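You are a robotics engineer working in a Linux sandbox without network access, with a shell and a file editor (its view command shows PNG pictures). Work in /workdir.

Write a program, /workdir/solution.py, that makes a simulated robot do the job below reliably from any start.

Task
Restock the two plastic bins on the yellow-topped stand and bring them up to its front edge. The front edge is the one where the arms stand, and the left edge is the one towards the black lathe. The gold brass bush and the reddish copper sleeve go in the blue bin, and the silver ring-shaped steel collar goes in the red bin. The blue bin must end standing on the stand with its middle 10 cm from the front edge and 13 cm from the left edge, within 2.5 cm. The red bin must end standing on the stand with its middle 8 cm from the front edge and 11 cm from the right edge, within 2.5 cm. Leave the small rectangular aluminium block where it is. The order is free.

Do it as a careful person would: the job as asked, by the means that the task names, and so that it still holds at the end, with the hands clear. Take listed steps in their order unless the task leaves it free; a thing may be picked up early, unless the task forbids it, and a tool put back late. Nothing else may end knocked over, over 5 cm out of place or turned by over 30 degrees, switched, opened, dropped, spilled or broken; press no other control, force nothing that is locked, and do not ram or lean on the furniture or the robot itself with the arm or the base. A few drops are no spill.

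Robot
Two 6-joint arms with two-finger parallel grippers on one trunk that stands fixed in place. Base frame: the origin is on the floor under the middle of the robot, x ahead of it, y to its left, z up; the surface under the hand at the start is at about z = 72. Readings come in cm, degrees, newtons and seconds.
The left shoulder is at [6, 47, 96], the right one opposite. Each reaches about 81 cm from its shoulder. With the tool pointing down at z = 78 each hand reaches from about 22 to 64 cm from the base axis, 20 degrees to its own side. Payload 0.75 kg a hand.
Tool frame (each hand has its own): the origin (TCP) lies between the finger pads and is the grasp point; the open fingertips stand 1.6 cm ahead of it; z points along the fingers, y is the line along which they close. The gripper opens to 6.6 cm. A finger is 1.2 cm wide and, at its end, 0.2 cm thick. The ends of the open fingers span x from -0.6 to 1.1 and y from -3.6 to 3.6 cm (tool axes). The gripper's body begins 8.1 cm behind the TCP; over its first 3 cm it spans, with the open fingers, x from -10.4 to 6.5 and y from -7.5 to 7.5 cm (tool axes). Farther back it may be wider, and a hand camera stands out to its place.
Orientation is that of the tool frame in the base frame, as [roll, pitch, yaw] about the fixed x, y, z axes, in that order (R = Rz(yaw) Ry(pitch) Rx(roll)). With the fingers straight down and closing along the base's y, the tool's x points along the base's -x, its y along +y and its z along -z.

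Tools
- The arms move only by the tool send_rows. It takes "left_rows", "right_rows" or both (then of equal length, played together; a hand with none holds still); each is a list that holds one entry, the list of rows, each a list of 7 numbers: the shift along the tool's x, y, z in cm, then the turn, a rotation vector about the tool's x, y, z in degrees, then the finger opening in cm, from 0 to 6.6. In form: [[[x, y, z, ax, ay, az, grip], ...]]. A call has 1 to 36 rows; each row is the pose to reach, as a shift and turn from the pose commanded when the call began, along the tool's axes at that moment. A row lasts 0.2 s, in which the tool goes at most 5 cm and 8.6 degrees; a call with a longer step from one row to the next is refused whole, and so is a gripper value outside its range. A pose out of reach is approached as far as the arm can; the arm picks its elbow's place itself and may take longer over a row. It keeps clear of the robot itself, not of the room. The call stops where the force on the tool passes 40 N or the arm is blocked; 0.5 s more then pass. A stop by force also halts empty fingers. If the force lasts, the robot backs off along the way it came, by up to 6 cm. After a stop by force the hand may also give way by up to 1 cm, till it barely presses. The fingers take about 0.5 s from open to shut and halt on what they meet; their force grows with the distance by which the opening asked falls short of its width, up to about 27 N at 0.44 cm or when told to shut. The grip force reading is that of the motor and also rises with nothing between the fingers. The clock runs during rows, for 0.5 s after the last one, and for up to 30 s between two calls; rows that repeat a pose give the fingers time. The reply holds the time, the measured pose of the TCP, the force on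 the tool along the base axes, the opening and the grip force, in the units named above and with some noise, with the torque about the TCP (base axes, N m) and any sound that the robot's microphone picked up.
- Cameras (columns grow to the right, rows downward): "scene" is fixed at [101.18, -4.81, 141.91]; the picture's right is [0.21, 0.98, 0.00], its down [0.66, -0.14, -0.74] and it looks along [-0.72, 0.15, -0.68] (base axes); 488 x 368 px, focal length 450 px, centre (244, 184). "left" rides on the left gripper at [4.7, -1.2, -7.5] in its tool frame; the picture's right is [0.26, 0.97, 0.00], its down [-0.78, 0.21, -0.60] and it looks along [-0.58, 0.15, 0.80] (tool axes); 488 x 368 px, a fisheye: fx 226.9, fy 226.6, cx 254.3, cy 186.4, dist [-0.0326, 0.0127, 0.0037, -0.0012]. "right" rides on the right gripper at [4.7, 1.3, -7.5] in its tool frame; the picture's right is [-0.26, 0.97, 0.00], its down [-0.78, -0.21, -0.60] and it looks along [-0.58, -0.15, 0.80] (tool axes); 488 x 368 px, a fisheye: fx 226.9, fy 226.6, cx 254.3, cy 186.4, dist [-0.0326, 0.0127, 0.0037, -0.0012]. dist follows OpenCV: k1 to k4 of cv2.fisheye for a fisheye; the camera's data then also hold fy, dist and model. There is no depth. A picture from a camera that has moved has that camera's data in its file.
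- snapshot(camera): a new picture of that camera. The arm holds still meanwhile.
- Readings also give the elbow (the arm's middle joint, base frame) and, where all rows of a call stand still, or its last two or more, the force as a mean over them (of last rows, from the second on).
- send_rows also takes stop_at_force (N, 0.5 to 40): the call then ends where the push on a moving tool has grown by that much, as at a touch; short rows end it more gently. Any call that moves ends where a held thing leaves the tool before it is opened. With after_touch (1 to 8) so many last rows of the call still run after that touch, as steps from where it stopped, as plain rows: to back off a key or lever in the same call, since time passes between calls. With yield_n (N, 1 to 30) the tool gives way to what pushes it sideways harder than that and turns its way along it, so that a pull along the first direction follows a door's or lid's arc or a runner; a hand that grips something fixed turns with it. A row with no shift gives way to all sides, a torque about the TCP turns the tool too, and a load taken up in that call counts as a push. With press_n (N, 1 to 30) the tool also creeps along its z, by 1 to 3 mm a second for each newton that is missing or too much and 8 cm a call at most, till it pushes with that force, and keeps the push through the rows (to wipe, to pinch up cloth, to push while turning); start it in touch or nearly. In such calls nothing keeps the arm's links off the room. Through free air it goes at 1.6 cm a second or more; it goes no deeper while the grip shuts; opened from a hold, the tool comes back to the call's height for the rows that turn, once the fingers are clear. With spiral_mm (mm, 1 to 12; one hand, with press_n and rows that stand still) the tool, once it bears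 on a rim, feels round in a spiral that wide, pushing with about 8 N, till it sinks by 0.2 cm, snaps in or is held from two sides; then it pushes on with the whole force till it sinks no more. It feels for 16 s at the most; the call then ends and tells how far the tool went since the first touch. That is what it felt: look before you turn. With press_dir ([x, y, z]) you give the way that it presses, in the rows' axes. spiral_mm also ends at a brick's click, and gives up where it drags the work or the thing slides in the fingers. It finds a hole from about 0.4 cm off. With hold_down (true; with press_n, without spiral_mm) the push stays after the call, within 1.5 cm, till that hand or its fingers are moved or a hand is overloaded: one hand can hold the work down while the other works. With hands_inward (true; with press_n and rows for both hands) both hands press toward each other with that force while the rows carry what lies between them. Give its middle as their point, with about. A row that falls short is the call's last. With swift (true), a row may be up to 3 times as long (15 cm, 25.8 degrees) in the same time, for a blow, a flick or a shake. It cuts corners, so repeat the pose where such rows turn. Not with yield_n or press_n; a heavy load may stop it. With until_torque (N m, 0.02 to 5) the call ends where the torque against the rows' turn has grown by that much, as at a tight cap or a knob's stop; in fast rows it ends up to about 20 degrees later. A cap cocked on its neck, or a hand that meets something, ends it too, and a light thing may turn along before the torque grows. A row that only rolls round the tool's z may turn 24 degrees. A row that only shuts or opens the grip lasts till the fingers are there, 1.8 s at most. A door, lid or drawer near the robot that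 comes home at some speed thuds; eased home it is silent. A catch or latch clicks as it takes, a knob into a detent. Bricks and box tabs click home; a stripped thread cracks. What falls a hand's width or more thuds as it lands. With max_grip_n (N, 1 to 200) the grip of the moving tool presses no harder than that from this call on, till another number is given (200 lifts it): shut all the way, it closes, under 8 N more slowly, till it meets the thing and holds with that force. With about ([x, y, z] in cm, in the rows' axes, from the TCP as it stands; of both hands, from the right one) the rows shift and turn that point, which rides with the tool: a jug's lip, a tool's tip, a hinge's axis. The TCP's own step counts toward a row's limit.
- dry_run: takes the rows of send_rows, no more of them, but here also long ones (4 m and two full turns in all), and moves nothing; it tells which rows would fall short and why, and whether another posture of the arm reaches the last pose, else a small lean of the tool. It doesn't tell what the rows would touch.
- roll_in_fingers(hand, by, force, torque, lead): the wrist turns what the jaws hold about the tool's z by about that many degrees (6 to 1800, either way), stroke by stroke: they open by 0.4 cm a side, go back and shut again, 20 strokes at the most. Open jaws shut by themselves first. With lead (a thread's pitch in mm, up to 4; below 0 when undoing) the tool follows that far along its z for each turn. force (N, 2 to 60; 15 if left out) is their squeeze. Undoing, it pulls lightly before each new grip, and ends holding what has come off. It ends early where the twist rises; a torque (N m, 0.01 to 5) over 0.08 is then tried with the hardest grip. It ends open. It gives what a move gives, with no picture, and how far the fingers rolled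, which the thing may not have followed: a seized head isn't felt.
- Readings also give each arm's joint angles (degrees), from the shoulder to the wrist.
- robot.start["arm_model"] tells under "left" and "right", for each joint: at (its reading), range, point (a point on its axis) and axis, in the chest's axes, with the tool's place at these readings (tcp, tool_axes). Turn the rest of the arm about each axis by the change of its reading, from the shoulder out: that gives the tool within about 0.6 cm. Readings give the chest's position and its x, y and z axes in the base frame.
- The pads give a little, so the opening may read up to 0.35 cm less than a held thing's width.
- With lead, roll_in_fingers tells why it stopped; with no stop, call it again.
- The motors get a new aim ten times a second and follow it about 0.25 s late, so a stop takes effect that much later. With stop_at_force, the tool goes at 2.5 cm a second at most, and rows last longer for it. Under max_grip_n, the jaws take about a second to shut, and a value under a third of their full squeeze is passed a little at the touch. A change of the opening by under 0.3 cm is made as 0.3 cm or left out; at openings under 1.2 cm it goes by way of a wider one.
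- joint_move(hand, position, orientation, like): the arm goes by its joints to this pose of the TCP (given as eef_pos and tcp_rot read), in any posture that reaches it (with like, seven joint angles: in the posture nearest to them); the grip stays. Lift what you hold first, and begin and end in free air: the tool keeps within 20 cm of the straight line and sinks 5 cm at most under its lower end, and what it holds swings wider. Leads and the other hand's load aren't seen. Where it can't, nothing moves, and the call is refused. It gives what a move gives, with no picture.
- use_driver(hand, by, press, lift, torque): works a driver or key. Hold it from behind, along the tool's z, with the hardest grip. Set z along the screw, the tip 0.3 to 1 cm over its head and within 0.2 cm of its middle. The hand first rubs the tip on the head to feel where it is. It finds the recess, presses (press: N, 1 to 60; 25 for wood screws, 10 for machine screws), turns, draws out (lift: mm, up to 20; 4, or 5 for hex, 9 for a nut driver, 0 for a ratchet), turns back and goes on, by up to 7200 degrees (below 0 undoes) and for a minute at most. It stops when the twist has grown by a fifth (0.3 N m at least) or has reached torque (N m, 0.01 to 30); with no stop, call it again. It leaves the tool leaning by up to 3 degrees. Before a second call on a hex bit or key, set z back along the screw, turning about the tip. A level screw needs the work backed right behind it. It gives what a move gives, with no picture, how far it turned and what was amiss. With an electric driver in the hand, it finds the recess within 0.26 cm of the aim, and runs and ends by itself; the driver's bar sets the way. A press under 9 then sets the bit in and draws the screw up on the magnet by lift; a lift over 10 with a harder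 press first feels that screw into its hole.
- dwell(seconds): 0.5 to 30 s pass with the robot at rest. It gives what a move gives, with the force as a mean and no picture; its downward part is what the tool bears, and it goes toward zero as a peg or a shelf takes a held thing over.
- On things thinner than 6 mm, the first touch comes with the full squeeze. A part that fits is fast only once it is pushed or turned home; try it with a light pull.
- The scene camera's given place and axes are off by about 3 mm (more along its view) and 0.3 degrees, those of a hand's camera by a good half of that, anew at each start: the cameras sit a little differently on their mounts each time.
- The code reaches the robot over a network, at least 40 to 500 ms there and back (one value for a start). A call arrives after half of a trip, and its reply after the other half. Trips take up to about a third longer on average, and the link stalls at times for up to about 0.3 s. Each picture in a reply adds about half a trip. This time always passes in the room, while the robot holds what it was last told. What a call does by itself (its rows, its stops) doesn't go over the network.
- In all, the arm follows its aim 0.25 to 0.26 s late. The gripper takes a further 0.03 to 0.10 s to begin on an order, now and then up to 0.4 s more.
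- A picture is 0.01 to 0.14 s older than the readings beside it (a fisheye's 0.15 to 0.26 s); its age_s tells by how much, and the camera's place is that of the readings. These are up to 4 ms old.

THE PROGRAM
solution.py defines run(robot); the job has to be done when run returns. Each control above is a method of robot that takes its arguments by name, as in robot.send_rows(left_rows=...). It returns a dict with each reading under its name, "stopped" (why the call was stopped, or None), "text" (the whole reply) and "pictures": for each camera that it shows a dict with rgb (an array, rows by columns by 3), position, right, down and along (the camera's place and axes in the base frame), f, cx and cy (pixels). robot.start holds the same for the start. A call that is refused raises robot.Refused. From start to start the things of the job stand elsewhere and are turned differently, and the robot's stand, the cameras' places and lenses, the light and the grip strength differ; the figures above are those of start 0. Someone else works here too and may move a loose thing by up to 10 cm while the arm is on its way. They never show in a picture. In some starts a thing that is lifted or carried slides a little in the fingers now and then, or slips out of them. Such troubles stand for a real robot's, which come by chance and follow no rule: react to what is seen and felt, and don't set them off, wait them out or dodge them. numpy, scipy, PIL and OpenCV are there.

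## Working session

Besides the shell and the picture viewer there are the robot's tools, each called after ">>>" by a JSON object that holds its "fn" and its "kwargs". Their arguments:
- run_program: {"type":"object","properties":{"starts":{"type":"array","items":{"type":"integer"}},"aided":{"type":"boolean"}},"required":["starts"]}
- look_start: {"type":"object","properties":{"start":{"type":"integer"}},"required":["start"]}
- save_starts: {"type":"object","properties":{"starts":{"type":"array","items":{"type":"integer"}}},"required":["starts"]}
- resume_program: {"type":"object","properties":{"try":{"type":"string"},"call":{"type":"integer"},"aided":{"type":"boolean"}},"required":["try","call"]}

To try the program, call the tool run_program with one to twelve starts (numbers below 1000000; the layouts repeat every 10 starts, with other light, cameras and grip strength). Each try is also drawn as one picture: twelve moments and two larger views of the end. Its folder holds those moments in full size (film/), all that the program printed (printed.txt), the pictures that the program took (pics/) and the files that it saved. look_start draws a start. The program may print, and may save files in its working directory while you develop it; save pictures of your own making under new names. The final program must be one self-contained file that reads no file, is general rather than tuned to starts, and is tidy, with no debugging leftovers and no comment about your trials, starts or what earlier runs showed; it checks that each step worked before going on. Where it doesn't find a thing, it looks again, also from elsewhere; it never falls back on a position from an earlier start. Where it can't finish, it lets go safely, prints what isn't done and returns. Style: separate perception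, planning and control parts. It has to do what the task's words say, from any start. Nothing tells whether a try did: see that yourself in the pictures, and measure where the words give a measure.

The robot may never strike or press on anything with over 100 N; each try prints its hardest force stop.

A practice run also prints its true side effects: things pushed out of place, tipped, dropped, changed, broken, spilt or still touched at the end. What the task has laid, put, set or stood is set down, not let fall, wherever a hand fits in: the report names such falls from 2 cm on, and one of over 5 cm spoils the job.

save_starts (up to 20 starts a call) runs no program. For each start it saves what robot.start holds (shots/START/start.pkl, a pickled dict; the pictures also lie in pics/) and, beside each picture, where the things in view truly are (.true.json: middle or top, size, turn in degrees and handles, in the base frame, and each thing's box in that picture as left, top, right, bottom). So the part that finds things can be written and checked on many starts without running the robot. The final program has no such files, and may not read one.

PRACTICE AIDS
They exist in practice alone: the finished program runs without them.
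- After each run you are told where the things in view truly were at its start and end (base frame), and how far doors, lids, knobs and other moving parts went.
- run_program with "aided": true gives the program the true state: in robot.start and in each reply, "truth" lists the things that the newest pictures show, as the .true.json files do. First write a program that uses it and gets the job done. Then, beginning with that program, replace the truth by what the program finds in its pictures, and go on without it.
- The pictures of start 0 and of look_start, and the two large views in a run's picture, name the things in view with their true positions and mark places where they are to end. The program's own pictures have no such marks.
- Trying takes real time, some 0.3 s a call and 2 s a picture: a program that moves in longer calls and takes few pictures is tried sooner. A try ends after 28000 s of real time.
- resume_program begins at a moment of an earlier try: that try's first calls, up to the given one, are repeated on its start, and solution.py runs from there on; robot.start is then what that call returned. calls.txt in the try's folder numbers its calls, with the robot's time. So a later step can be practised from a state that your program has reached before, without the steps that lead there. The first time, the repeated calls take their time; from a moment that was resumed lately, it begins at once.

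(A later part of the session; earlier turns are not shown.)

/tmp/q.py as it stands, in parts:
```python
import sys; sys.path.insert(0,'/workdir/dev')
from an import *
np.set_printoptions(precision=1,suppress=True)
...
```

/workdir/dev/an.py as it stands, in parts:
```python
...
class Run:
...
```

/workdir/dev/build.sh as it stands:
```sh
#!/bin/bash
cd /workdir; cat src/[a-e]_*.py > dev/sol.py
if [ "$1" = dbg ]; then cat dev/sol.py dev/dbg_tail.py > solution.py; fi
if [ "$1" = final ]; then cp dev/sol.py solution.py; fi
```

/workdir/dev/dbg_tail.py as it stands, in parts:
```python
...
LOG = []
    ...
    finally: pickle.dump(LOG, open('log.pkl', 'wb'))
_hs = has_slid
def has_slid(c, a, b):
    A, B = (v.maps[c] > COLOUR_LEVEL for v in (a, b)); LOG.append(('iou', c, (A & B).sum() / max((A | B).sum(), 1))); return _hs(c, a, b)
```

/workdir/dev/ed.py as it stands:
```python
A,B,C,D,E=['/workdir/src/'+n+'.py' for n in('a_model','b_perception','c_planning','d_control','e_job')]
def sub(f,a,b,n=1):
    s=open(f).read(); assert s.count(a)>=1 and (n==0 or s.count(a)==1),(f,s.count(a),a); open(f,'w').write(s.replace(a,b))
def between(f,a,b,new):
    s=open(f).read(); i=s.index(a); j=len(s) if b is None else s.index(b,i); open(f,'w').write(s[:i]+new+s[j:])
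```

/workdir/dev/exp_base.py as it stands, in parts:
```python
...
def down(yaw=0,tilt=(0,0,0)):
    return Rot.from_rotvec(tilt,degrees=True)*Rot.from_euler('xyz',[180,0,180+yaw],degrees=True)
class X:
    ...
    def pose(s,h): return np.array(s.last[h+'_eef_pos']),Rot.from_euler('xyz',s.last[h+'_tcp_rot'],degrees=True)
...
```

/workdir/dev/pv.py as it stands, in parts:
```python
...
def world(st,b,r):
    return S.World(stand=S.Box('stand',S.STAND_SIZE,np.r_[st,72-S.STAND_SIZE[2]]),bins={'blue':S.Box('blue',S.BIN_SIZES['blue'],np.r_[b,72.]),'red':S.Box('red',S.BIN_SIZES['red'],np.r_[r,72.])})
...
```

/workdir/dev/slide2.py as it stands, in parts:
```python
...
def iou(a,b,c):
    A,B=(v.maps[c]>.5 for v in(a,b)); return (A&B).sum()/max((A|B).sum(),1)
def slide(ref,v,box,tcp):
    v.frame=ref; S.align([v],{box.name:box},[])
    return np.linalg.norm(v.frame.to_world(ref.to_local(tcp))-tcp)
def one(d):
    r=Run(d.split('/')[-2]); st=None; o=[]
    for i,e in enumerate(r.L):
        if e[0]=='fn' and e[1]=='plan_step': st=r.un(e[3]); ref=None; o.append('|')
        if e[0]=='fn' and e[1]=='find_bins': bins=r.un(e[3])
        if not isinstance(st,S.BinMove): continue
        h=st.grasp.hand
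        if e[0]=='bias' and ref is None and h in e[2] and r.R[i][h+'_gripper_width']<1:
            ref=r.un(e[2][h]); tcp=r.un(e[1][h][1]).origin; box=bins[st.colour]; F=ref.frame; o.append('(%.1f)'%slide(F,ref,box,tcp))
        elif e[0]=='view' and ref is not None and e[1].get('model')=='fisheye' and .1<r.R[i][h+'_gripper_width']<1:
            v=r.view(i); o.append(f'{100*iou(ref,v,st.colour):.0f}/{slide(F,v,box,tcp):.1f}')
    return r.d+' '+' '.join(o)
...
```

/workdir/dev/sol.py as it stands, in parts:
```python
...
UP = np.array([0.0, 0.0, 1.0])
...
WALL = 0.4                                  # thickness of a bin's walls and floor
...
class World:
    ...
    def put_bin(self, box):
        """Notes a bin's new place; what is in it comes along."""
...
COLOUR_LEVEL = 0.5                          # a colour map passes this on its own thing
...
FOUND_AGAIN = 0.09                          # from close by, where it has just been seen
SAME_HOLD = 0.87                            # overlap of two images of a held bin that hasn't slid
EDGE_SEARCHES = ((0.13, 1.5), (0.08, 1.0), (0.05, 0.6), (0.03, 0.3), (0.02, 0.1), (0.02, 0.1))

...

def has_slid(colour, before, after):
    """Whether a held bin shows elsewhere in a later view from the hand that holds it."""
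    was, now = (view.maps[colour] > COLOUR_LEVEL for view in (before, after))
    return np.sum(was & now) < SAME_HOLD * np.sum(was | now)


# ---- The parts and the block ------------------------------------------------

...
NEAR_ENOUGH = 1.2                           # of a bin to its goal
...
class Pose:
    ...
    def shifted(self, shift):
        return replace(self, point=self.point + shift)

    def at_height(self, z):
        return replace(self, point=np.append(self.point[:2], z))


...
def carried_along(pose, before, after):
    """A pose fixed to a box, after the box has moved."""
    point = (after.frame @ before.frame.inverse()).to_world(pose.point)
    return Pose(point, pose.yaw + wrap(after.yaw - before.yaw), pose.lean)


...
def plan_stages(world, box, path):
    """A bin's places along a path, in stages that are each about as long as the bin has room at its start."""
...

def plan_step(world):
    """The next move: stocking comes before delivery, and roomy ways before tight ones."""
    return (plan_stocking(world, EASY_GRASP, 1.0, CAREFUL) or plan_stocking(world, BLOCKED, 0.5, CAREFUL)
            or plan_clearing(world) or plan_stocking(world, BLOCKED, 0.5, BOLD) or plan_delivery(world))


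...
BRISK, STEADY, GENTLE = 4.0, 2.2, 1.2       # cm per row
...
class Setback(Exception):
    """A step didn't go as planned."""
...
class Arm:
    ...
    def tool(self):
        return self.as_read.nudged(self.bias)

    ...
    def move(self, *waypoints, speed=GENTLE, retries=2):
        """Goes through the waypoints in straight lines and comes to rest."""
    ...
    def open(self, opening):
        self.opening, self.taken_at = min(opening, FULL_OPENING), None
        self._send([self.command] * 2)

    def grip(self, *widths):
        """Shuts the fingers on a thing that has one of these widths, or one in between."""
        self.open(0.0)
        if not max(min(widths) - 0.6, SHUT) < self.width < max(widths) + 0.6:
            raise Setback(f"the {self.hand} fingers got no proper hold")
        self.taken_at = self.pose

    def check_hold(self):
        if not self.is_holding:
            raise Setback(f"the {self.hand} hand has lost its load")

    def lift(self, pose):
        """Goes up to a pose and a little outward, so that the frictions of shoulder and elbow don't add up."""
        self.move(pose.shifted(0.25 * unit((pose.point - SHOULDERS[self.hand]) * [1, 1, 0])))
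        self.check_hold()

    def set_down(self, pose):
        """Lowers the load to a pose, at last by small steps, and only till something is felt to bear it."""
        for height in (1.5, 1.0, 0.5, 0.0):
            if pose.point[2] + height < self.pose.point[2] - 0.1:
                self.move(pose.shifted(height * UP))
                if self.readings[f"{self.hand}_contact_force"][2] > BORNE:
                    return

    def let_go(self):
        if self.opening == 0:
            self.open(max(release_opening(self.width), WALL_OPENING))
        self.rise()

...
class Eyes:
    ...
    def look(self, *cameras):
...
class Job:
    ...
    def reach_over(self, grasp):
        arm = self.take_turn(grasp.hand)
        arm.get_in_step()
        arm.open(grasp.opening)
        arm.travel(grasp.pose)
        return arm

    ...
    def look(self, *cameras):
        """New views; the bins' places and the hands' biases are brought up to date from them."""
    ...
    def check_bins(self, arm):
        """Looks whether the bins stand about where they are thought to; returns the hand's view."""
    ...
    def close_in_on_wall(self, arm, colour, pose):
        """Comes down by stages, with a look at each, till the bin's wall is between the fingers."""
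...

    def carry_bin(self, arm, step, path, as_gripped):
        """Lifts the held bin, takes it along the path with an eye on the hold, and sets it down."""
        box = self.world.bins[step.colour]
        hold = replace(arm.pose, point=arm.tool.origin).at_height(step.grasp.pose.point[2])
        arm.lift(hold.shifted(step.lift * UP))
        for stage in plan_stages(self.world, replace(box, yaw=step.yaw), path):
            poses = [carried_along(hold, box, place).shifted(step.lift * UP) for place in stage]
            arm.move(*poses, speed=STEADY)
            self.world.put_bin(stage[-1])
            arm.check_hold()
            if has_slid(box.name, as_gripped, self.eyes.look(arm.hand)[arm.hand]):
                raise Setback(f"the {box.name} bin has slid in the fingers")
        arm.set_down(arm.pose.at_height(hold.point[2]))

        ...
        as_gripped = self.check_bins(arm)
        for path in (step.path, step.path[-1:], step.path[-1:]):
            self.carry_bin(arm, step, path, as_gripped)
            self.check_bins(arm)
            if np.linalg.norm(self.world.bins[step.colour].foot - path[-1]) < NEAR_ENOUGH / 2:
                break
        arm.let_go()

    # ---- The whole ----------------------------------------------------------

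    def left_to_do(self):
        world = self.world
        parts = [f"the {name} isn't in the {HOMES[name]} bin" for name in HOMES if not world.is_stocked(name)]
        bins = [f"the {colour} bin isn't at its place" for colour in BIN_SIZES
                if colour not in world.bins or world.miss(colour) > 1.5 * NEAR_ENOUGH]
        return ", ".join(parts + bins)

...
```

```bash
cd /workdir/dev; export OMP_NUM_THREADS=1 OPENBLAS_NUM_THREADS=1; python - <<'E'
s=open('slide2.py').read()
s=s.replace("o.append('(%.1f)'%slide(F,ref,box,tcp))","o.append('('+st.colour[0]+')'); last=ref").replace("{100*iou(ref,v,st.colour):.0f}/{slide(F,v,box,tcp):.1f}')","{100*iou(last,v,st.colour):.0f}'); last=v").replace("01[036]","016")
open('/tmp/q.py','w').write("import sys; sys.path.insert(0,'/workdir/dev')\n"+s[:s.index('W=world')])
E
python /tmp/q.py
```

```text
016_start1100 (b) 99 99 99 (b) 95 99 99 99 96 (r) 96 99 99 99 99 99 99 99 98 99 97 99 99 97 95 |
016_start20310 (b) 99 100 98 (b) 94 99 99 98 93 (r) 95 99 98 99 99 99 99 99 99 99 99 97 97 97 97 |
016_start37 (b) 96 98 98 99 99 99 95 (b) 94 96 97 96 92 (r) 95 86 (r) 94 99 99 99 99 99 99 98 99 99 99 99 99 99 96 (b) 96 95 |
016_start5544 (b) 99 99 98 (b) 99 100 99 99 99 (r) 95 97 97 97 97 97 (r) 97 98 97 (b) 90 97 97 97 97 97 96 (r) 89 99 99 99 98 98 98 98 96 98 97 97 (b) 96 96 |
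016_start64754 (b) 99 100 98 (b) 99 99 99 99 98 (b) 95 95 96 95 (r) 97 99 98 99 99 99 99 97 98 98 98 98 95 (b) 94 95 |
016_start718 (r) 97 99 99 99 98 99 98 97 95 95 96 (b) (b) 92 99 98 99 99 99 98 99 99 99 98 98 97 99 92 (r) 96 97 |
```

```bash
cd /workdir/dev; export OMP_NUM_THREADS=1 OPENBLAS_NUM_THREADS=1; python - <<'E'
from ed import *
sub(B,'''SAME_HOLD = 0.87                            # overlap of two images of a held bin that hasn't slid
''','''OVERLAP_SAGGING = 0.85                      # of a held bin's image with that before it was lifted
OVERLAP_CARRIED = 0.92                      # and with the last one on its way
''')
between(B,'def has_slid(','# ---- The parts and the block','''def image_overlap(colour, *views):
    masks = [view.maps[colour] > COLOUR_LEVEL for view in views]
    return np.all(masks, axis=0).sum() / max(np.any(masks, axis=0).sum(), 1)


def has_slid(colour, views):
    """Whether a bin has slid in the fingers, by that hand's views from before the lift till now."""
    return (image_overlap(colour, views[0], views[-1]) < OVERLAP_SAGGING
            or image_overlap(colour, *views[1:][-2:]) < OVERLAP_CARRIED)


''')
between(E,'''    def carry_bin(''','''    # ---- The whole''','''    def watch_hold(self, arm, colour, views):
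        """Adds a view from the hand to the earlier ones and checks that its bin sits as before."""
        arm.check_hold()
        views.append(self.eyes.look(arm.hand)[arm.hand])
        if has_slid(colour, views):
            raise Setback(f"the {colour} bin has slid in the fingers")

    def carry_bin(self, arm, step, path, first_view):
        """Lifts the held bin, takes it along the path with an eye on the hold, and sets it down."""
        box, views = self.world.bins[step.colour], [first_view]
        hold = replace(arm.pose, point=arm.tool.origin).at_height(step.grasp.pose.point[2])
        lifted = hold.shifted(step.lift * UP)
        arm.lift(lifted)
        self.watch_hold(arm, step.colour, views)
        for stage in plan_stages(self.world, replace(box, yaw=step.yaw), path):
            arm.move(*[carried_along(lifted, box, place) for place in stage], speed=STEADY)
            self.world.put_bin(stage[-1])
            self.watch_hold(arm, step.colour, views)
        arm.set_down(arm.pose.at_height(hold.point[2]))

    def move_bin(self, step):
        arm = self.reach_over(step.grasp)
        self.close_in_on_wall(arm, step.colour, step.grasp.pose)
        arm.grip(WALL)
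        view = self.check_bins(arm)
        for path in (step.path, step.path[-1:], step.path[-1:]):
            self.carry_bin(arm, step, path, view)
            view = self.check_bins(arm)
            if np.linalg.norm(self.world.bins[step.colour].foot - path[-1]) < NEAR_ENOUGH / 2:
                break
        arm.let_go()

''')
sub(D,''' * [1, 1, 0])))
        self.check_hold()
''',''' * [1, 1, 0])))
''')
f='/workdir/dev/dbg_tail.py'
between(f,'_hs = has_slid',None,'''_hs = has_slid
def has_slid(c, v):
    LOG.append(('iou', c, image_overlap(c, v[0], v[-1]), image_overlap(c, *v[1:][-2:]))); return _hs(c, v)
''')
E
./build.sh dbg; awk 'length>112' sol.py; grep -n "\.lift(" sol.py; cat > iou.py <<'E'
from an import *
for d in sorted(glob.glob(f'/workdir/runs/{sys.argv[1]}/log.pkl')):
    r=Run(d.split('/')[-2]); o=[]; cur=[]
    for i,e in enumerate(r.L):
        if e[0]=='fn' and e[1]=='plan_step' and cur: o.append('%s%d:%.0f/%.0f'%(c[0],len(cur),*(100*np.min(cur,0)))); cur=[]
        if e[0]=='iou': cur.append(e[2:]); c=e[1]
        if e[0]=='call' and 'force' in (e[4].get('stopped') or ''): o.append(f'STOP#{i}')
    B=[t['block'] for t in r.T if 'block' in t]
    print(r.d,*o,'block',np.round(np.subtract(B[-1]['centre'],B[0]['centre']),1)[:2],B[-1]['yaw']-B[0]['yaw'],'seen till',B[-1]['n'],'of',r.N[-1])
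E
```

```text
1733:        arm.lift(lifted)
```

>>> {"fn": "run_program", "kwargs": {"starts": [37,20310,130,1100,27,8877,36,39,363,596], "aided": true}}

```text
start 37: the program ran to its end; ended at 379 s after 283 calls; force stops 0; side effects: none; picture: runs/017_start37/film.png
truly, at the start (base frame, cm): brass bush middle [27.5, 3.6, 73.2], turned 10.0 degrees; tray top [53.9, -2.9, 72.4], turned 0.0 degrees; copper sleeve middle [22.9, 18.4, 73.6], turned 143.0 degrees; steel collar middle [35.5, 3.1, 72.9], turned 140.0 degrees; tray top [55.4, 22.6, 72.4], turned 0.0 degrees; parts bin middle [53.9, -2.9, 76.0], turned 0.0 degrees; yellow stand top top [40.0, 5.0, 72.0], turned -90.0 degrees; parts bin middle [55.4, 22.6, 75.5], turned 0.0 degrees
truly, at the end (base frame, cm): brass bush middle [29.0, 22.3, 73.6], turned -20.0 degrees; tray top [30.0, 16.8, 72.4], turned -1.0 degrees; copper sleeve middle [24.7, 9.6, 73.5], turned -139.0 degrees; steel collar middle [27.2, -9.1, 73.3], turned -175.0 degrees; tray top [27.5, -9.4, 72.4], turned 0.0 degrees; parts bin middle [30.0, 16.8, 76.0], turned -1.0 degrees; yellow stand top top [40.0, 5.0, 72.0], turned -90.0 degrees; parts bin middle [27.5, -9.4, 75.5], turned 0.0 degrees
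Looking again: the steel collar isn't where it was seen
Both bins are stocked and stand at the front edge.

start 20310: the program ran to its end; ended at 372 s after 226 calls; force stops 0; side effects: none; picture: runs/017_start20310/film.png
truly, at the start (base frame, cm): brass bush middle [42.9, 9.8, 73.2], turned -102.0 degrees; tray top [47.4, -6.5, 72.4], turned 0.0 degrees; copper sleeve middle [35.5, 22.0, 73.6], turned 169.0 degrees; steel collar middle [30.6, -10.9, 72.9], turned 76.0 degrees; tray top [50.0, 24.2, 72.4], turned 0.0 degrees; parts bin middle [47.4, -6.5, 76.0], turned 0.0 degrees; yellow stand top top [40.0, 5.0, 72.0], turned -90.0 degrees; parts bin middle [50.0, 24.2, 75.5], turned 0.0 degrees; aluminium block middle [56.0, 11.8, 73.0], turned -90.0 degrees
truly, at the end (base frame, cm): brass bush middle [30.5, 16.1, 73.6], turned -113.0 degrees; tray top [29.3, 17.5, 72.4], turned 0.0 degrees; copper sleeve middle [28.2, 22.7, 74.0], turned 127.0 degrees; steel collar middle [28.6, -8.2, 73.3], turned 137.0 degrees; tray top [27.8, -8.5, 72.4], turned 0.0 degrees; parts bin middle [29.3, 17.5, 76.0], turned 0.0 degrees; yellow stand top top [40.0, 5.0, 72.0], turned -90.0 degrees; parts bin middle [27.8, -8.5, 75.5], turned 0.0 degrees
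Both bins are stocked and stand at the front edge.

start 130: the program ran to its end; ended at 412 s after 264 calls; force stops 0; side effects: none; picture: runs/017_start130/film.png
truly, at the start (base frame, cm): brass bush middle [42.9, 9.8, 73.2], turned -102.0 degrees; tray top [47.4, -6.5, 72.4], turned 0.0 degrees; copper sleeve middle [35.5, 22.0, 73.6], turned 169.0 degrees; steel collar middle [30.6, -10.9, 72.9], turned 76.0 degrees; tray top [50.0, 24.2, 72.4], turned 0.0 degrees; parts bin middle [47.4, -6.5, 76.0], turned 0.0 degrees; yellow stand top top [40.0, 5.0, 72.0], turned -90.0 degrees; parts bin middle [50.0, 24.2, 75.5], turned 0.0 degrees; aluminium block middle [56.0, 11.8, 73.0], turned -90.0 degrees
truly, at the end (base frame, cm): brass bush middle [30.9, 15.7, 73.6], turned -99.0 degrees; tray top [29.8, 17.1, 72.4], turned 0.0 degrees; copper sleeve middle [28.5, 21.9, 74.0], turned 124.0 degrees; steel collar middle [28.9, -8.9, 73.3], turned 137.0 degrees; tray top [27.9, -9.1, 72.4], turned 0.0 degrees; parts bin middle [29.8, 17.1, 76.0], turned 0.0 degrees; yellow stand top top [40.0, 5.0, 72.0], turned -90.0 degrees; parts bin middle [27.9, -9.1, 75.5], turned 0.0 degrees
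Both bins are stocked and stand at the front edge.

start 1100: the program ran to its end; ended at 442 s after 335 calls; force stops 0; side effects: none; picture: runs/017_start1100/film.png
truly, at the start (base frame, cm): brass bush middle [42.9, 9.8, 73.2], turned -102.0 degrees; tray top [47.4, -6.5, 72.4], turned 0.0 degrees; copper sleeve middle [35.5, 22.0, 73.6], turned 169.0 degrees; steel collar middle [30.6, -10.9, 72.9], turned 76.0 degrees; tray top [50.0, 24.2, 72.4], turned 0.0 degrees; parts bin middle [47.4, -6.5, 76.0], turned 0.0 degrees; yellow stand top top [40.0, 5.0, 72.0], turned -90.0 degrees; parts bin middle [50.0, 24.2, 75.5], turned 0.0 degrees; aluminium block middle [56.0, 11.8, 73.0], turned -90.0 degrees
truly, at the end (base frame, cm): brass bush middle [31.8, 16.4, 73.6], turned -96.0 degrees; tray top [30.0, 17.0, 72.4], turned -1.0 degrees; copper sleeve middle [28.9, 22.1, 74.0], turned 124.0 degrees; steel collar middle [28.9, -8.4, 73.3], turned 136.0 degrees; tray top [27.9, -8.8, 72.4], turned 0.0 degrees; parts bin middle [30.0, 17.0, 76.0], turned -1.0 degrees; yellow stand top top [40.0, 5.0, 72.0], turned -90.0 degrees; parts bin middle [27.9, -8.8, 75.5], turned 0.0 degrees
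Looking again: the blue bin isn't where it was expected
Both bins are stocked and stand at the front edge.

start 27: the program ran to its end; ended at 377 s after 318 calls; force stops 0; side effects: none; picture: runs/017_start27/film.png
truly, at the start (base frame, cm): brass bush middle [27.5, 3.6, 73.2], turned 10.0 degrees; tray top [53.9, -2.9, 72.4], turned 0.0 degrees; copper sleeve middle [22.9, 18.4, 73.6], turned 143.0 degrees; steel collar middle [35.5, 3.1, 72.9], turned 140.0 degrees; tray top [55.4, 22.6, 72.4], turned 0.0 degrees; parts bin middle [53.9, -2.9, 76.0], turned 0.0 degrees; yellow stand top top [40.0, 5.0, 72.0], turned -90.0 degrees; parts bin middle [55.4, 22.6, 75.5], turned 0.0 degrees; aluminium block middle [56.0, 10.9, 73.0], turned -90.0 degrees
truly, at the end (base frame, cm): brass bush middle [28.7, 12.6, 73.6], turned 10.0 degrees; tray top [29.9, 17.1, 72.4], turned -1.0 degrees; copper sleeve middle [29.9, 19.9, 74.0], turned 117.0 degrees; steel collar middle [27.0, -8.7, 73.3], turned -162.0 degrees; tray top [27.1, -9.1, 72.4], turned 0.0 degrees; parts bin middle [29.9, 17.1, 76.0], turned -1.0 degrees; yellow stand top top [40.0, 5.0, 72.0], turned -90.0 degrees; parts bin middle [27.1, -9.1, 75.5], turned 0.0 degrees
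Both bins are stocked and stand at the front edge.

start 8877: the program ran to its end; ended at 415 s after 264 calls; force stops 0; side effects: none; picture: runs/017_start8877/film.png
truly, at the start (base frame, cm): brass bush middle [27.5, 3.6, 73.2], turned 10.0 degrees; tray top [53.9, -2.9, 72.4], turned 0.0 degrees; copper sleeve middle [22.9, 18.4, 73.6], turned 143.0 degrees; steel collar middle [35.5, 3.1, 72.9], turned 140.0 degrees; tray top [55.4, 22.6, 72.4], turned 0.0 degrees; parts bin middle [53.9, -2.9, 76.0], turned 0.0 degrees; yellow stand top top [40.0, 5.0, 72.0], turned -90.0 degrees; parts bin middle [55.4, 22.6, 75.5], turned 0.0 degrees; aluminium block middle [56.0, 10.9, 73.0], turned -90.0 degrees
truly, at the end (base frame, cm): brass bush middle [28.8, 13.9, 73.6], turned 1.0 degrees; tray top [30.2, 17.3, 72.4], turned -1.0 degrees; copper sleeve middle [29.2, 20.9, 74.0], turned 71.0 degrees; steel collar middle [28.2, -8.5, 73.3], turned -161.0 degrees; tray top [28.2, -8.9, 72.4], turned 0.0 degrees; parts bin middle [30.2, 17.3, 76.0], turned -1.0 degrees; yellow stand top top [40.0, 5.0, 72.0], turned -90.0 degrees; parts bin middle [28.2, -8.9, 75.5], turned 0.0 degrees
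Looking again: the brass bush isn't where it was seen
Both bins are stocked and stand at the front edge.

start 36: the program ran to its end; ended at 425 s after 255 calls; force stops 0; side effects: none; picture: runs/017_start36/film.png
truly, at the start (base frame, cm): brass bush middle [36.4, 4.1, 73.2], turned -125.0 degrees; tray top [58.9, -14.5, 72.4], turned 0.0 degrees; copper sleeve middle [43.9, 7.9, 73.6], turned -29.0 degrees; steel collar middle [30.9, -11.8, 72.9], turned 64.0 degrees; tray top [57.9, 12.5, 72.4], turned 0.0 degrees; parts bin middle [58.9, -14.5, 76.0], turned 0.0 degrees; yellow stand top top [45.0, -5.0, 72.0], turned -90.0 degrees; parts bin middle [57.9, 12.5, 75.5], turned 0.0 degrees; aluminium block middle [61.0, -0.6, 73.0], turned -90.0 degrees
truly, at the end (base frame, cm): brass bush middle [37.5, 4.7, 73.6], turned -167.0 degrees; tray top [34.7, 6.8, 72.4], turned 0.0 degrees; copper sleeve middle [32.5, 8.7, 74.0], turned 8.0 degrees; steel collar middle [33.5, -17.9, 73.3], turned 135.0 degrees; tray top [33.3, -19.0, 72.4], turned 0.0 degrees; parts bin middle [34.7, 6.8, 76.0], turned 0.0 degrees; yellow stand top top [45.0, -5.0, 72.0], turned -90.0 degrees; parts bin middle [33.3, -19.0, 75.5], turned 0.0 degrees
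Looking again: the red bin has slid in the fingers
Both bins are stocked and stand at the front edge.

start 39: the program ran to its end; ended at 331 s after 262 calls; force stops 0; side effects: none; picture: runs/017_start39/film.png
truly, at the start (base frame, cm): brass bush middle [27.8, 27.5, 73.2], turned -135.0 degrees; tray top [47.7, -11.6, 72.4], turned 0.0 degrees; copper sleeve middle [28.8, 11.3, 73.6], turned 177.0 degrees; steel collar middle [23.1, 3.0, 72.9], turned -100.0 degrees; tray top [50.2, 20.9, 72.4], turned 0.0 degrees; parts bin middle [47.7, -11.6, 76.0], turned 0.0 degrees; yellow stand top top [40.0, 5.0, 72.0], turned -90.0 degrees; parts bin middle [50.2, 20.9, 75.5], turned 0.0 degrees; aluminium block middle [56.0, 9.0, 73.0], turned -90.0 degrees
truly, at the end (base frame, cm): brass bush middle [27.7, 20.2, 73.6], turned -91.0 degrees; tray top [29.8, 17.1, 72.4], turned 0.0 degrees; copper sleeve middle [32.8, 18.7, 74.0], turned 128.0 degrees; steel collar middle [28.0, -8.3, 73.3], turned -102.0 degrees; tray top [28.2, -8.8, 72.4], turned 0.0 degrees; parts bin middle [29.8, 17.1, 76.0], turned 0.0 degrees; yellow stand top top [40.0, 5.0, 72.0], turned -90.0 degrees; parts bin middle [28.2, -8.8, 75.5], turned 0.0 degrees
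Looking again: the steel collar isn't where it was seen
Both bins are stocked and stand at the front edge.

start 363: the program ran to its end; ended at 384 s after 297 calls; force stops 0; side effects: none; picture: runs/017_start363/film.png
truly, at the start (base frame, cm): brass bush middle [30.0, -5.7, 73.2], turned -92.0 degrees; tray top [48.9, -15.8, 72.4], turned 0.0 degrees; copper sleeve middle [39.0, 5.0, 73.6], turned 5.0 degrees; steel collar middle [38.6, -1.9, 72.9], turned 137.0 degrees; tray top [52.3, 16.4, 72.4], turned 0.0 degrees; parts bin middle [48.9, -15.8, 76.0], turned 0.0 degrees; yellow stand top top [45.0, 0.0, 72.0], turned -90.0 degrees; parts bin middle [52.3, 16.4, 75.5], turned 0.0 degrees; aluminium block middle [58.0, 1.5, 73.0], turned -90.0 degrees
truly, at the end (base frame, cm): brass bush middle [29.1, 16.3, 73.6], turned -44.0 degrees; tray top [35.0, 11.6, 72.4], turned 1.0 degrees; copper sleeve middle [33.6, 19.4, 73.5], turned -50.0 degrees; steel collar middle [34.5, -14.0, 73.3], turned -165.0 degrees; tray top [33.3, -14.2, 72.4], turned 1.0 degrees; parts bin middle [35.0, 11.6, 76.0], turned 1.0 degrees; yellow stand top top [45.0, 0.0, 72.0], turned -90.0 degrees; parts bin middle [33.3, -14.2, 75.5], turned 1.0 degrees
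Looking again: the right arm was stopped: stopped in row 7 (right hand): the held thing left the tool; the commanded pose is now the measured one
Looking again: the right arm was stopped: stopped in row 9 (right hand): the held thing left the tool; the commanded pose is now the measured one
Looking again: the right arm was stopped: stopped in row 6 (right hand): the held thing left the tool; the commanded pose is now the measured one
Both bins are stocked and stand at the front edge.

start 596: the program ran to its end; ended at 349 s after 277 calls; force stops 0; side effects: none; picture: runs/017_start596/film.png
truly, at the start (base frame, cm): brass bush middle [36.4, 4.1, 73.2], turned -125.0 degrees; tray top [58.9, -14.5, 72.4], turned 0.0 degrees; copper sleeve middle [43.9, 7.9, 73.6], turned -29.0 degrees; steel collar middle [30.9, -11.8, 72.9], turned 64.0 degrees; tray top [57.9, 12.5, 72.4], turned 0.0 degrees; parts bin middle [58.9, -14.5, 76.0], turned 0.0 degrees; yellow stand top top [45.0, -5.0, 72.0], turned -90.0 degrees; parts bin middle [57.9, 12.5, 75.5], turned 0.0 degrees; aluminium block middle [61.0, -0.6, 73.0], turned -90.0 degrees
truly, at the end (base frame, cm): brass bush middle [37.7, 4.8, 73.6], turned -166.0 degrees; tray top [34.8, 6.8, 72.4], turned -1.0 degrees; copper sleeve middle [32.7, 9.7, 74.0], turned 0.0 degrees; steel collar middle [34.1, -18.0, 73.3], turned 138.0 degrees; tray top [33.2, -19.1, 72.4], turned 0.0 degrees; parts bin middle [34.8, 6.8, 76.0], turned -1.0 degrees; yellow stand top top [45.0, -5.0, 72.0], turned -90.0 degrees; parts bin middle [33.2, -19.1, 75.5], turned 0.0 degrees
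Looking again: the red bin has slid in the fingers
Looking again: the red bin has slid in the fingers
Both bins are stocked and stand at the front edge.
```

```bash
cd /workdir/dev; export OMP_NUM_THREADS=1 OPENBLAS_NUM_THREADS=1; python iou.py '017*'; cat > /tmp/q.py <<'E'
import sys; sys.path.insert(0,'/workdir/dev')
from an import *
for d in ('017_start36','017_start596'):
    r=Run(d); o=[]
    for i,e in enumerate(r.L):
        if e[0]=='fn' and e[1]=='plan_step': o.append('|')
        if e[0]=='iou': o.append('%.0f/%.0f'%(100*e[2],100*e[3]))
        if e[0]=='setback': o.append(f'!#{i}')
    print(d,*o)
r=Run('017_start37'); last=None
for i,t in enumerate(r.T):
    c=t.get('copper sleeve')
    if c and c['tilt']>8 and (c['tilt'],c['centre'])!=last: print(i,c['tilt'],c['centre'],t['blue']['centre'],t['blue']['tilt']); last=(c['tilt'],c['centre'])
E
python /tmp/q.py | head -20; python an.py 017_start37 017_start1100 017_start27
```

```text
017_start1100 b3:99/99 b2:99/99 b4:98/99 b5:93/96 r16:94/96 b2:96/98 block [ 0.00  0.00] 0.0 seen till 334 of 335
017_start130 b3:98/99 b2:98/99 r11:93/98 b13:95/98 block [ 0.00  0.00] 0.0 seen till 263 of 264
017_start20310 b3:99/99 b5:93/95 r15:93/97 block [ 0.00  0.00] 0.0 seen till 225 of 226
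017_start27 b6:98/99 b5:90/96 b5:96/98 r16:89/93 b11:89/96 block [ 0.00  0.00] 0.0 seen till 317 of 318
017_start36 r3:84/86 r7:91/98 b12:89/93 r2:98/99 block [ 0.00  0.00] 0.0 seen till 254 of 255
017_start363 r9:90/95 b12:88/93 r2:99/99 block [ 0.00  0.00] 0.0 seen till 296 of 297
017_start37 b7:96/98 b5:89/95 r17:93/98 b2:91/95 block [ 0.00  0.00] 0.0 seen till 282 of 283
017_start39 b3:98/99 b6:92/97 r17:93/97 block [ 0.00  0.00] 0.0 seen till 261 of 262
017_start596 r1:81/100 r5:90/92 r6:92/94 b11:94/97 r2:99/99 block [ 0.00  0.00] 0.0 seen till 276 of 277
017_start8877 b6:96/98 b5:93/97 r21:91/95 block [ 0.00  0.00] 0.0 seen till 263 of 264
017_start36 | | | | 96/100 96/99 84/86 !#276 | 94/100 94/98 93/98 91/98 91/99 92/98 92/98 | 92/100 92/95 92/95 91/94 90/94 90/95 90/95 90/95 89/95 91/93 91/95 91/95 | 98/100 98/99 |
017_start596 | | | | 81/100 !#253 | 97/100 97/99 96/99 96/99 90/92 !#331 | 96/100 95/97 95/98 94/97 93/94 92/98 | 96/100 97/99 96/99 96/99 96/99 95/99 95/99 95/99 95/98 94/97 94/99 | 99/100 99/99 |
315 44 [44.6, -1.5, 83.9] [42.8, -1.7, 76.0] 0
323 44 [44.9, -1.5, 83.9] [42.8, -1.7, 76.0] 0
325 44 [44.8, -1.4, 74.8] [42.8, -1.7, 76.0] 0
327 43 [44.7, -1.3, 74.3] [42.8, -1.7, 76.0] 0
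329 43 [44.8, -1.4, 74.3] [42.8, -1.7, 76.0] 0
331 44 [45.0, -1.6, 74.3] [42.8, -1.7, 76.0] 0
333 90 [44.2, -0.5, 73.5] [42.8, -1.7, 76.0] 0
374 90 [44.1, -0.3, 73.5] [42.8, -1.5, 76.0] 0
381 88 [43.5, -0.9, 73.9] [42.8, -1.5, 76.4] 2
383 88 [42.9, -1.7, 73.9] [42.8, -1.5, 76.4] 2
386 88 [33.3, -6.6, 73.6] [39.0, 1.0, 76.4] 3
391 88 [29.8, -2.1, 73.6] [35.6, 5.4, 76.5] 3
396 88 [27.1, 3.0, 73.6] [32.9, 10.4, 76.5] 3
401 88 [23.0, 10.5, 73.6] [28.8, 18.0, 76.6] 3
408 89 [23.0, 10.4, 73.5] [28.8, 17.9, 76.4] 2
410 90 [23.0, 10.3, 73.5] [28.8, 17.8, 76.1] 0
605 90 [25.5, 12.2, 73.5] [29.0, 17.9, 76.0] 0
611 91 [24.6, 11.2, 74.0] [29.1, 17.7, 76.7] 2
017_start37 S4 | #21 st:L~0 c0.0 a aNone !!#43 steel collar isn't where it was seen S4[#58 bl0.9] | #59 st:L~0 c0.0 a a a S3 | #124 BLUEx3:R~12 c11.0 S4 | #219 br:L~0 c0.0 a a a S4 | #284 co:L~-24 c1.6 a a a S4[#348 co0.1L] | #349 BLUEx2:L~0 c11.0 S3 | #434 REDx4:L~0 c11.0 S3 | #579 BLUEx1:L~0 c10.0 S3 I3[#660 co0.6L] I2[#671 br0.4L]
017_start1100 S4 | #21 st:L~16 c1.2 a a a S4 | #86 BLUEx1:R~0 c10.0 !!#101 blue bin isn't where it was expected S4 | #117 BLUEx1:R~0 c10.0 S4 | #192 BLUEx1:R~0 c10.0 S4 | #262 br:R~32 c2.4 a a a S4 | #327 BLUEx1:R~0 c10.0 S4 | #407 co:L~0 c0.0 a a a S4 | #472 BLUEx2:L~0 c11.0 S4 | #557 REDx3:L~0 c11.0 S4 | #697 BLUEx1:L~0 c10.0 S4 I3 I3
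017_start27 S4 | #21 st:L~0 c0.0 a a a S4 | #86 BLUEx3:R~12 c11.0 S4 | #176 br:R~0 c0.1 a a a S4 | #241 co:L~-24 c1.7 a a a S4 | #306 BLUEx2:L~0 c11.0 S4 | #391 BLUEx2:L~0 c11.0 S4 | #476 REDx4:L~0 c11.0 S4 | #616 BLUEx3:L~0 c11.0 S4 I3 I3
```

```bash
cd /workdir; dev/build.sh final; python -c "import solution; print('import ok')"; awk 'length>112' solution.py; grep -n -i -E "truth|pickle|debug|trial|start [0-9]|savez|imwrite|LOG" solution.py; python - <<'E'
import ast,re,collections
s=open('/workdir/solution.py').read(); t=ast.parse(s); c=collections.Counter(re.findall(r'\w+',s))
names=[n.name for n in ast.walk(t) if isinstance(n,(ast.FunctionDef,ast.ClassDef))]+[x.id for n in t.body if isinstance(n,ast.Assign) for g in n.targets for x in ast.walk(g) if isinstance(x,ast.Name)]
print('unused:',[n for n in names if c[n]<2])
E
rm -rf __pycache__; cp solution.py dev/final_v3.py
```

```text
import ok
unused: ['__matmul__']
```

>>> {"fn": "run_program", "kwargs": {"starts": [204170,215281,226392,237403,248514,259625,260736,271847,282958,293069], "aided": false}}

```text
start 204170: the program ran to its end; ended at 377 s after 258 calls; force stops 0; side effects: none; picture: runs/018_start204170/film.png
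truly, at the start (base frame, cm): brass bush middle [42.9, 9.8, 73.2], turned -102.0 degrees; tray top [47.4, -6.5, 72.4], turned 0.0 degrees; copper sleeve middle [35.5, 22.0, 73.6], turned 169.0 degrees; steel collar middle [30.6, -10.9, 72.9], turned 76.0 degrees; tray top [50.0, 24.2, 72.4], turned 0.0 degrees; parts bin middle [47.4, -6.5, 76.0], turned 0.0 degrees; yellow stand top top [40.0, 5.0, 72.0], turned -90.0 degrees; parts bin middle [50.0, 24.2, 75.5], turned 0.0 degrees; aluminium block middle [56.0, 11.8, 73.0], turned -90.0 degrees
truly, at the end (base frame, cm): brass bush middle [31.7, 15.5, 73.6], turned -99.0 degrees; tray top [30.0, 16.8, 72.4], turned -1.0 degrees; copper sleeve middle [28.9, 21.9, 74.0], turned 124.0 degrees; steel collar middle [28.8, -8.8, 73.3], turned 136.0 degrees; tray top [27.9, -8.9, 72.4], turned 0.0 degrees; parts bin middle [30.0, 16.8, 76.0], turned -1.0 degrees; yellow stand top top [40.0, 5.0, 72.0], turned -90.0 degrees; parts bin middle [27.9, -8.9, 75.5], turned 0.0 degrees
Both bins are stocked and stand at the front edge.

start 215281: the program ran to its end; ended at 291 s after 244 calls; force stops 0; side effects: none; picture: runs/018_start215281/film.png
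truly, at the start (base frame, cm): brass bush middle [36.9, 21.1, 73.2], turned 155.0 degrees; tray top [50.5, 2.1, 72.4], turned 0.0 degrees; copper sleeve middle [30.2, 25.0, 73.6], turned -59.0 degrees; steel collar middle [42.7, 15.9, 72.9], turned 105.0 degrees; tray top [55.7, 28.8, 72.4], turned 0.0 degrees; parts bin middle [50.5, 2.1, 76.0], turned 0.0 degrees; yellow stand top top [45.0, 10.0, 72.0], turned -90.0 degrees; parts bin middle [55.7, 28.8, 75.5], turned 0.0 degrees; aluminium block middle [61.0, 16.2, 73.0], turned -90.0 degrees
truly, at the end (base frame, cm): brass bush middle [38.0, 21.6, 73.6], turned 154.0 degrees; tray top [35.0, 22.2, 72.4], turned -1.0 degrees; copper sleeve middle [31.9, 26.2, 74.0], turned -15.0 degrees; steel collar middle [32.4, -3.7, 73.3], turned 180.0 degrees; tray top [32.5, -4.0, 72.4], turned -1.0 degrees; parts bin middle [35.0, 22.2, 76.0], turned -1.0 degrees; yellow stand top top [45.0, 10.0, 72.0], turned -90.0 degrees; parts bin middle [32.5, -4.0, 75.5], turned -1.0 degrees
Looking again: the blue bin has slid in the fingers
Looking again: the blue bin has slid in the fingers
Both bins are stocked and stand at the front edge.

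start 226392: the program ran to its end; ended at 335 s after 228 calls; force stops 0; side effects: none; picture: runs/018_start226392/film.png
truly, at the start (base frame, cm): brass bush middle [27.5, -1.6, 73.2], turned -146.0 degrees; tray top [56.4, -11.1, 72.4], turned 0.0 degrees; copper sleeve middle [36.4, 3.2, 73.6], turned -113.0 degrees; steel collar middle [43.6, -7.5, 72.9], turned 119.0 degrees; tray top [54.6, 15.0, 72.4], turned 0.0 degrees; parts bin middle [56.4, -11.1, 76.0], turned 0.0 degrees; yellow stand top top [45.0, 5.0, 72.0], turned -90.0 degrees; parts bin middle [54.6, 15.0, 75.5], turned 0.0 degrees; aluminium block middle [61.0, 3.2, 73.0], turned -90.0 degrees
truly, at the end (base frame, cm): brass bush middle [31.9, 14.1, 73.6], turned 155.0 degrees; tray top [35.4, 17.0, 72.4], turned 0.0 degrees; copper sleeve middle [38.4, 15.2, 74.0], turned -148.0 degrees; steel collar middle [34.4, -7.8, 73.3], turned 164.0 degrees; tray top [32.7, -8.8, 72.4], turned 0.0 degrees; parts bin middle [35.4, 17.0, 76.0], turned 0.0 degrees; yellow stand top top [45.0, 5.0, 72.0], turned -90.0 degrees; parts bin middle [32.7, -8.8, 75.5], turned 0.0 degrees
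Both bins are stocked and stand at the front edge.

start 237403: the program ran to its end; ended at 330 s after 230 calls; force stops 0; side effects: none; picture: runs/018_start237403/film.png
truly, at the start (base frame, cm): brass bush middle [30.0, -5.7, 73.2], turned -92.0 degrees; tray top [48.9, -15.8, 72.4], turned 0.0 degrees; copper sleeve middle [39.0, 5.0, 73.6], turned 5.0 degrees; steel collar middle [38.6, -1.9, 72.9], turned 137.0 degrees; tray top [52.3, 16.4, 72.4], turned 0.0 degrees; parts bin middle [48.9, -15.8, 76.0], turned 0.0 degrees; yellow stand top top [45.0, 0.0, 72.0], turned -90.0 degrees; parts bin middle [52.3, 16.4, 75.5], turned 0.0 degrees; aluminium block middle [58.0, 1.5, 73.0], turned -90.0 degrees
truly, at the end (base frame, cm): brass bush middle [34.9, 10.0, 73.6], turned -107.0 degrees; tray top [34.9, 12.0, 72.4], turned 1.0 degrees; copper sleeve middle [36.7, 15.4, 74.0], turned -8.0 degrees; steel collar middle [34.1, -13.9, 73.3], turned -164.0 degrees; tray top [33.3, -14.2, 72.4], turned 0.0 degrees; parts bin middle [34.9, 12.0, 76.0], turned 1.0 degrees; yellow stand top top [45.0, 0.0, 72.0], turned -90.0 degrees; parts bin middle [33.3, -14.2, 75.5], turned 0.0 degrees
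Both bins are stocked and stand at the front edge.

start 248514: the program ran to its end; ended at 505 s after 356 calls; force stops 0; side effects: none; picture: runs/018_start248514/film.png
truly, at the start (base frame, cm): brass bush middle [39.2, 27.2, 73.2], turned -110.0 degrees; tray top [62.2, -9.9, 72.4], turned 0.0 degrees; copper sleeve middle [42.4, 5.5, 73.6], turned -138.0 degrees; steel collar middle [39.7, -8.0, 72.9], turned -133.0 degrees; tray top [62.1, 20.6, 72.4], turned 0.0 degrees; parts bin middle [62.2, -9.9, 76.0], turned 0.0 degrees; yellow stand top top [50.0, 5.0, 72.0], turned -90.0 degrees; parts bin middle [62.1, 20.6, 75.5], turned 0.0 degrees; aluminium block middle [62.3, 6.5, 73.0], turned -90.0 degrees
truly, at the end (base frame, cm): brass bush middle [38.9, 21.3, 73.6], turned -167.0 degrees; tray top [40.0, 17.0, 72.4], turned -1.0 degrees; copper sleeve middle [43.4, 15.0, 74.0], turned -174.0 degrees; steel collar middle [38.4, -8.0, 73.3], turned -75.0 degrees; tray top [37.9, -8.9, 72.4], turned -1.0 degrees; parts bin middle [40.0, 17.0, 76.0], turned -1.0 degrees; yellow stand top top [50.0, 5.0, 72.0], turned -90.0 degrees; parts bin middle [37.9, -8.9, 75.5], turned -1.0 degrees
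Looking again: the blue bin has slid in the fingers
Looking again: the blue bin has slid in the fingers
Looking again: the blue bin has slid in the fingers
Looking again: the blue bin has slid in the fingers
Looking again: the blue bin has slid in the fingers
Looking again: the blue bin has slid in the fingers
Both bins are stocked and stand at the front edge.

start 259625: the program ran to its end; ended at 321 s after 228 calls; force stops 0; side effects: none; picture: runs/018_start259625/film.png
truly, at the start (base frame, cm): brass bush middle [37.8, 5.9, 73.2], turned 27.0 degrees; tray top [57.4, -12.8, 72.4], turned 0.0 degrees; copper sleeve middle [31.9, -4.2, 73.6], turned -80.0 degrees; steel collar middle [39.2, -12.9, 72.9], turned 148.0 degrees; tray top [62.4, 20.3, 72.4], turned 0.0 degrees; parts bin middle [57.4, -12.8, 76.0], turned 0.0 degrees; yellow stand top top [50.0, 5.0, 72.0], turned -90.0 degrees; parts bin middle [62.4, 20.3, 75.5], turned 0.0 degrees
truly, at the end (base frame, cm): brass bush middle [42.9, 16.0, 73.6], turned -11.0 degrees; tray top [39.8, 17.1, 72.4], turned 0.0 degrees; copper sleeve middle [36.8, 13.9, 74.0], turned -139.0 degrees; steel collar middle [38.2, -7.7, 73.3], turned -148.0 degrees; tray top [37.8, -9.1, 72.4], turned 1.0 degrees; parts bin middle [39.8, 17.1, 76.0], turned 0.0 degrees; yellow stand top top [50.0, 5.0, 72.0], turned -90.0 degrees; parts bin middle [37.8, -9.1, 75.5], turned 1.0 degrees
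Both bins are stocked and stand at the front edge.

start 260736: the program ran to its end; ended at 323 s after 254 calls; force stops 0; side effects: none; picture: runs/018_start260736/film.png
truly, at the start (base frame, cm): brass bush middle [36.4, 4.1, 73.2], turned -125.0 degrees; tray top [58.9, -14.5, 72.4], turned 0.0 degrees; copper sleeve middle [43.9, 7.9, 73.6], turned -29.0 degrees; steel collar middle [30.9, -11.8, 72.9], turned 64.0 degrees; tray top [57.9, 12.5, 72.4], turned 0.0 degrees; parts bin middle [58.9, -14.5, 76.0], turned 0.0 degrees; yellow stand top top [45.0, -5.0, 72.0], turned -90.0 degrees; parts bin middle [57.9, 12.5, 75.5], turned 0.0 degrees; aluminium block middle [61.0, -0.6, 73.0], turned -90.0 degrees
truly, at the end (base frame, cm): brass bush middle [37.9, 5.1, 73.6], turned -156.0 degrees; tray top [34.7, 6.9, 72.4], turned -1.0 degrees; copper sleeve middle [32.6, 9.1, 74.0], turned -3.0 degrees; steel collar middle [33.7, -17.6, 73.3], turned 127.0 degrees; tray top [33.0, -18.7, 72.4], turned -1.0 degrees; parts bin middle [34.7, 6.9, 76.0], turned -1.0 degrees; yellow stand top top [45.0, -5.0, 72.0], turned -90.0 degrees; parts bin middle [33.0, -18.7, 75.5], turned -1.0 degrees
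Looking again: the right arm was stopped: stopped in row 6 (right hand): the held thing left the tool; the commanded pose is now the measured one
Looking again: the red bin has slid in the fingers
Both bins are stocked and stand at the front edge.

start 271847: the program ran to its end; ended at 324 s after 274 calls; force stops 0; side effects: none; picture: runs/018_start271847/film.png
truly, at the start (base frame, cm): brass bush middle [27.5, 3.6, 73.2], turned 10.0 degrees; tray top [53.9, -2.9, 72.4], turned 0.0 degrees; copper sleeve middle [22.9, 18.4, 73.6], turned 143.0 degrees; steel collar middle [35.5, 3.1, 72.9], turned 140.0 degrees; tray top [55.4, 22.6, 72.4], turned 0.0 degrees; parts bin middle [53.9, -2.9, 76.0], turned 0.0 degrees; yellow stand top top [40.0, 5.0, 72.0], turned -90.0 degrees; parts bin middle [55.4, 22.6, 75.5], turned 0.0 degrees; aluminium block middle [56.0, 10.9, 73.0], turned -90.0 degrees
truly, at the end (base frame, cm): brass bush middle [27.8, 13.0, 73.6], turned -78.0 degrees; tray top [30.1, 17.2, 72.4], turned -1.0 degrees; copper sleeve middle [28.7, 20.4, 74.0], turned 70.0 degrees; steel collar middle [27.9, -8.7, 73.3], turned -163.0 degrees; tray top [28.2, -8.8, 72.4], turned 0.0 degrees; parts bin middle [30.1, 17.2, 76.0], turned -1.0 degrees; yellow stand top top [40.0, 5.0, 72.0], turned -90.0 degrees; parts bin middle [28.2, -8.8, 75.5], turned 0.0 degrees
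Looking again: the blue bin has slid in the fingers
Both bins are stocked and stand at the front edge.

start 282958: the program ran to its end; ended at 340 s after 266 calls; force stops 1, the hardest at 40 N; side effects: none; picture: runs/018_start282958/film.png
truly, at the start (base frame, cm): brass bush middle [34.7, 11.6, 73.2], turned -144.0 degrees; tray top [54.0, -3.6, 72.4], turned 0.0 degrees; copper sleeve middle [39.3, 7.1, 73.6], turned -163.0 degrees; steel collar middle [41.1, 13.2, 72.9], turned 27.0 degrees; tray top [57.0, 25.4, 72.4], turned 0.0 degrees; parts bin middle [54.0, -3.6, 76.0], turned 0.0 degrees; yellow stand top top [45.0, 10.0, 72.0], turned -90.0 degrees; parts bin middle [57.0, 25.4, 75.5], turned 0.0 degrees
truly, at the end (base frame, cm): brass bush middle [33.4, 18.3, 73.6], turned 155.0 degrees; tray top [35.2, 22.5, 72.4], turned 3.0 degrees; copper sleeve middle [37.6, 18.6, 74.0], turned 139.0 degrees; steel collar middle [32.9, -3.6, 73.3], turned -4.0 degrees; tray top [33.3, -3.8, 72.4], turned -1.0 degrees; parts bin middle [35.2, 22.5, 76.0], turned 3.0 degrees; yellow stand top top [45.0, 10.0, 72.0], turned -90.0 degrees; parts bin middle [33.3, -3.8, 75.5], turned -1.0 degrees
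Looking again: the left arm was stopped: stopped in row 2 (left hand): the force on the tool passed its limit at 40 N (the readings are from after the stop); the commanded pose is now the measured one
Both bins are stocked and stand at the front edge.

start 293069: the program ran to its end; ended at 284 s after 237 calls; force stops 0; side effects: none; picture: runs/018_start293069/film.png
truly, at the start (base frame, cm): brass bush middle [27.8, 27.5, 73.2], turned -135.0 degrees; tray top [47.7, -11.6, 72.4], turned 0.0 degrees; copper sleeve middle [28.8, 11.3, 73.6], turned 177.0 degrees; steel collar middle [23.1, 3.0, 72.9], turned -100.0 degrees; tray top [50.2, 20.9, 72.4], turned 0.0 degrees; parts bin middle [47.7, -11.6, 76.0], turned 0.0 degrees; yellow stand top top [40.0, 5.0, 72.0], turned -90.0 degrees; parts bin middle [50.2, 20.9, 75.5], turned 0.0 degrees; aluminium block middle [56.0, 9.0, 73.0], turned -90.0 degrees
truly, at the end (base frame, cm): brass bush middle [27.1, 20.6, 73.6], turned -90.0 degrees; tray top [28.9, 17.6, 72.4], turned 0.0 degrees; copper sleeve middle [31.8, 19.2, 74.0], turned 128.0 degrees; steel collar middle [28.4, -8.5, 73.3], turned -104.0 degrees; tray top [28.0, -9.0, 72.4], turned 0.0 degrees; parts bin middle [28.9, 17.6, 76.0], turned 0.0 degrees; yellow stand top top [40.0, 5.0, 72.0], turned -90.0 degrees; parts bin middle [28.0, -9.0, 75.5], turned 0.0 degrees
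Both bins are stocked and stand at the front edge.
```

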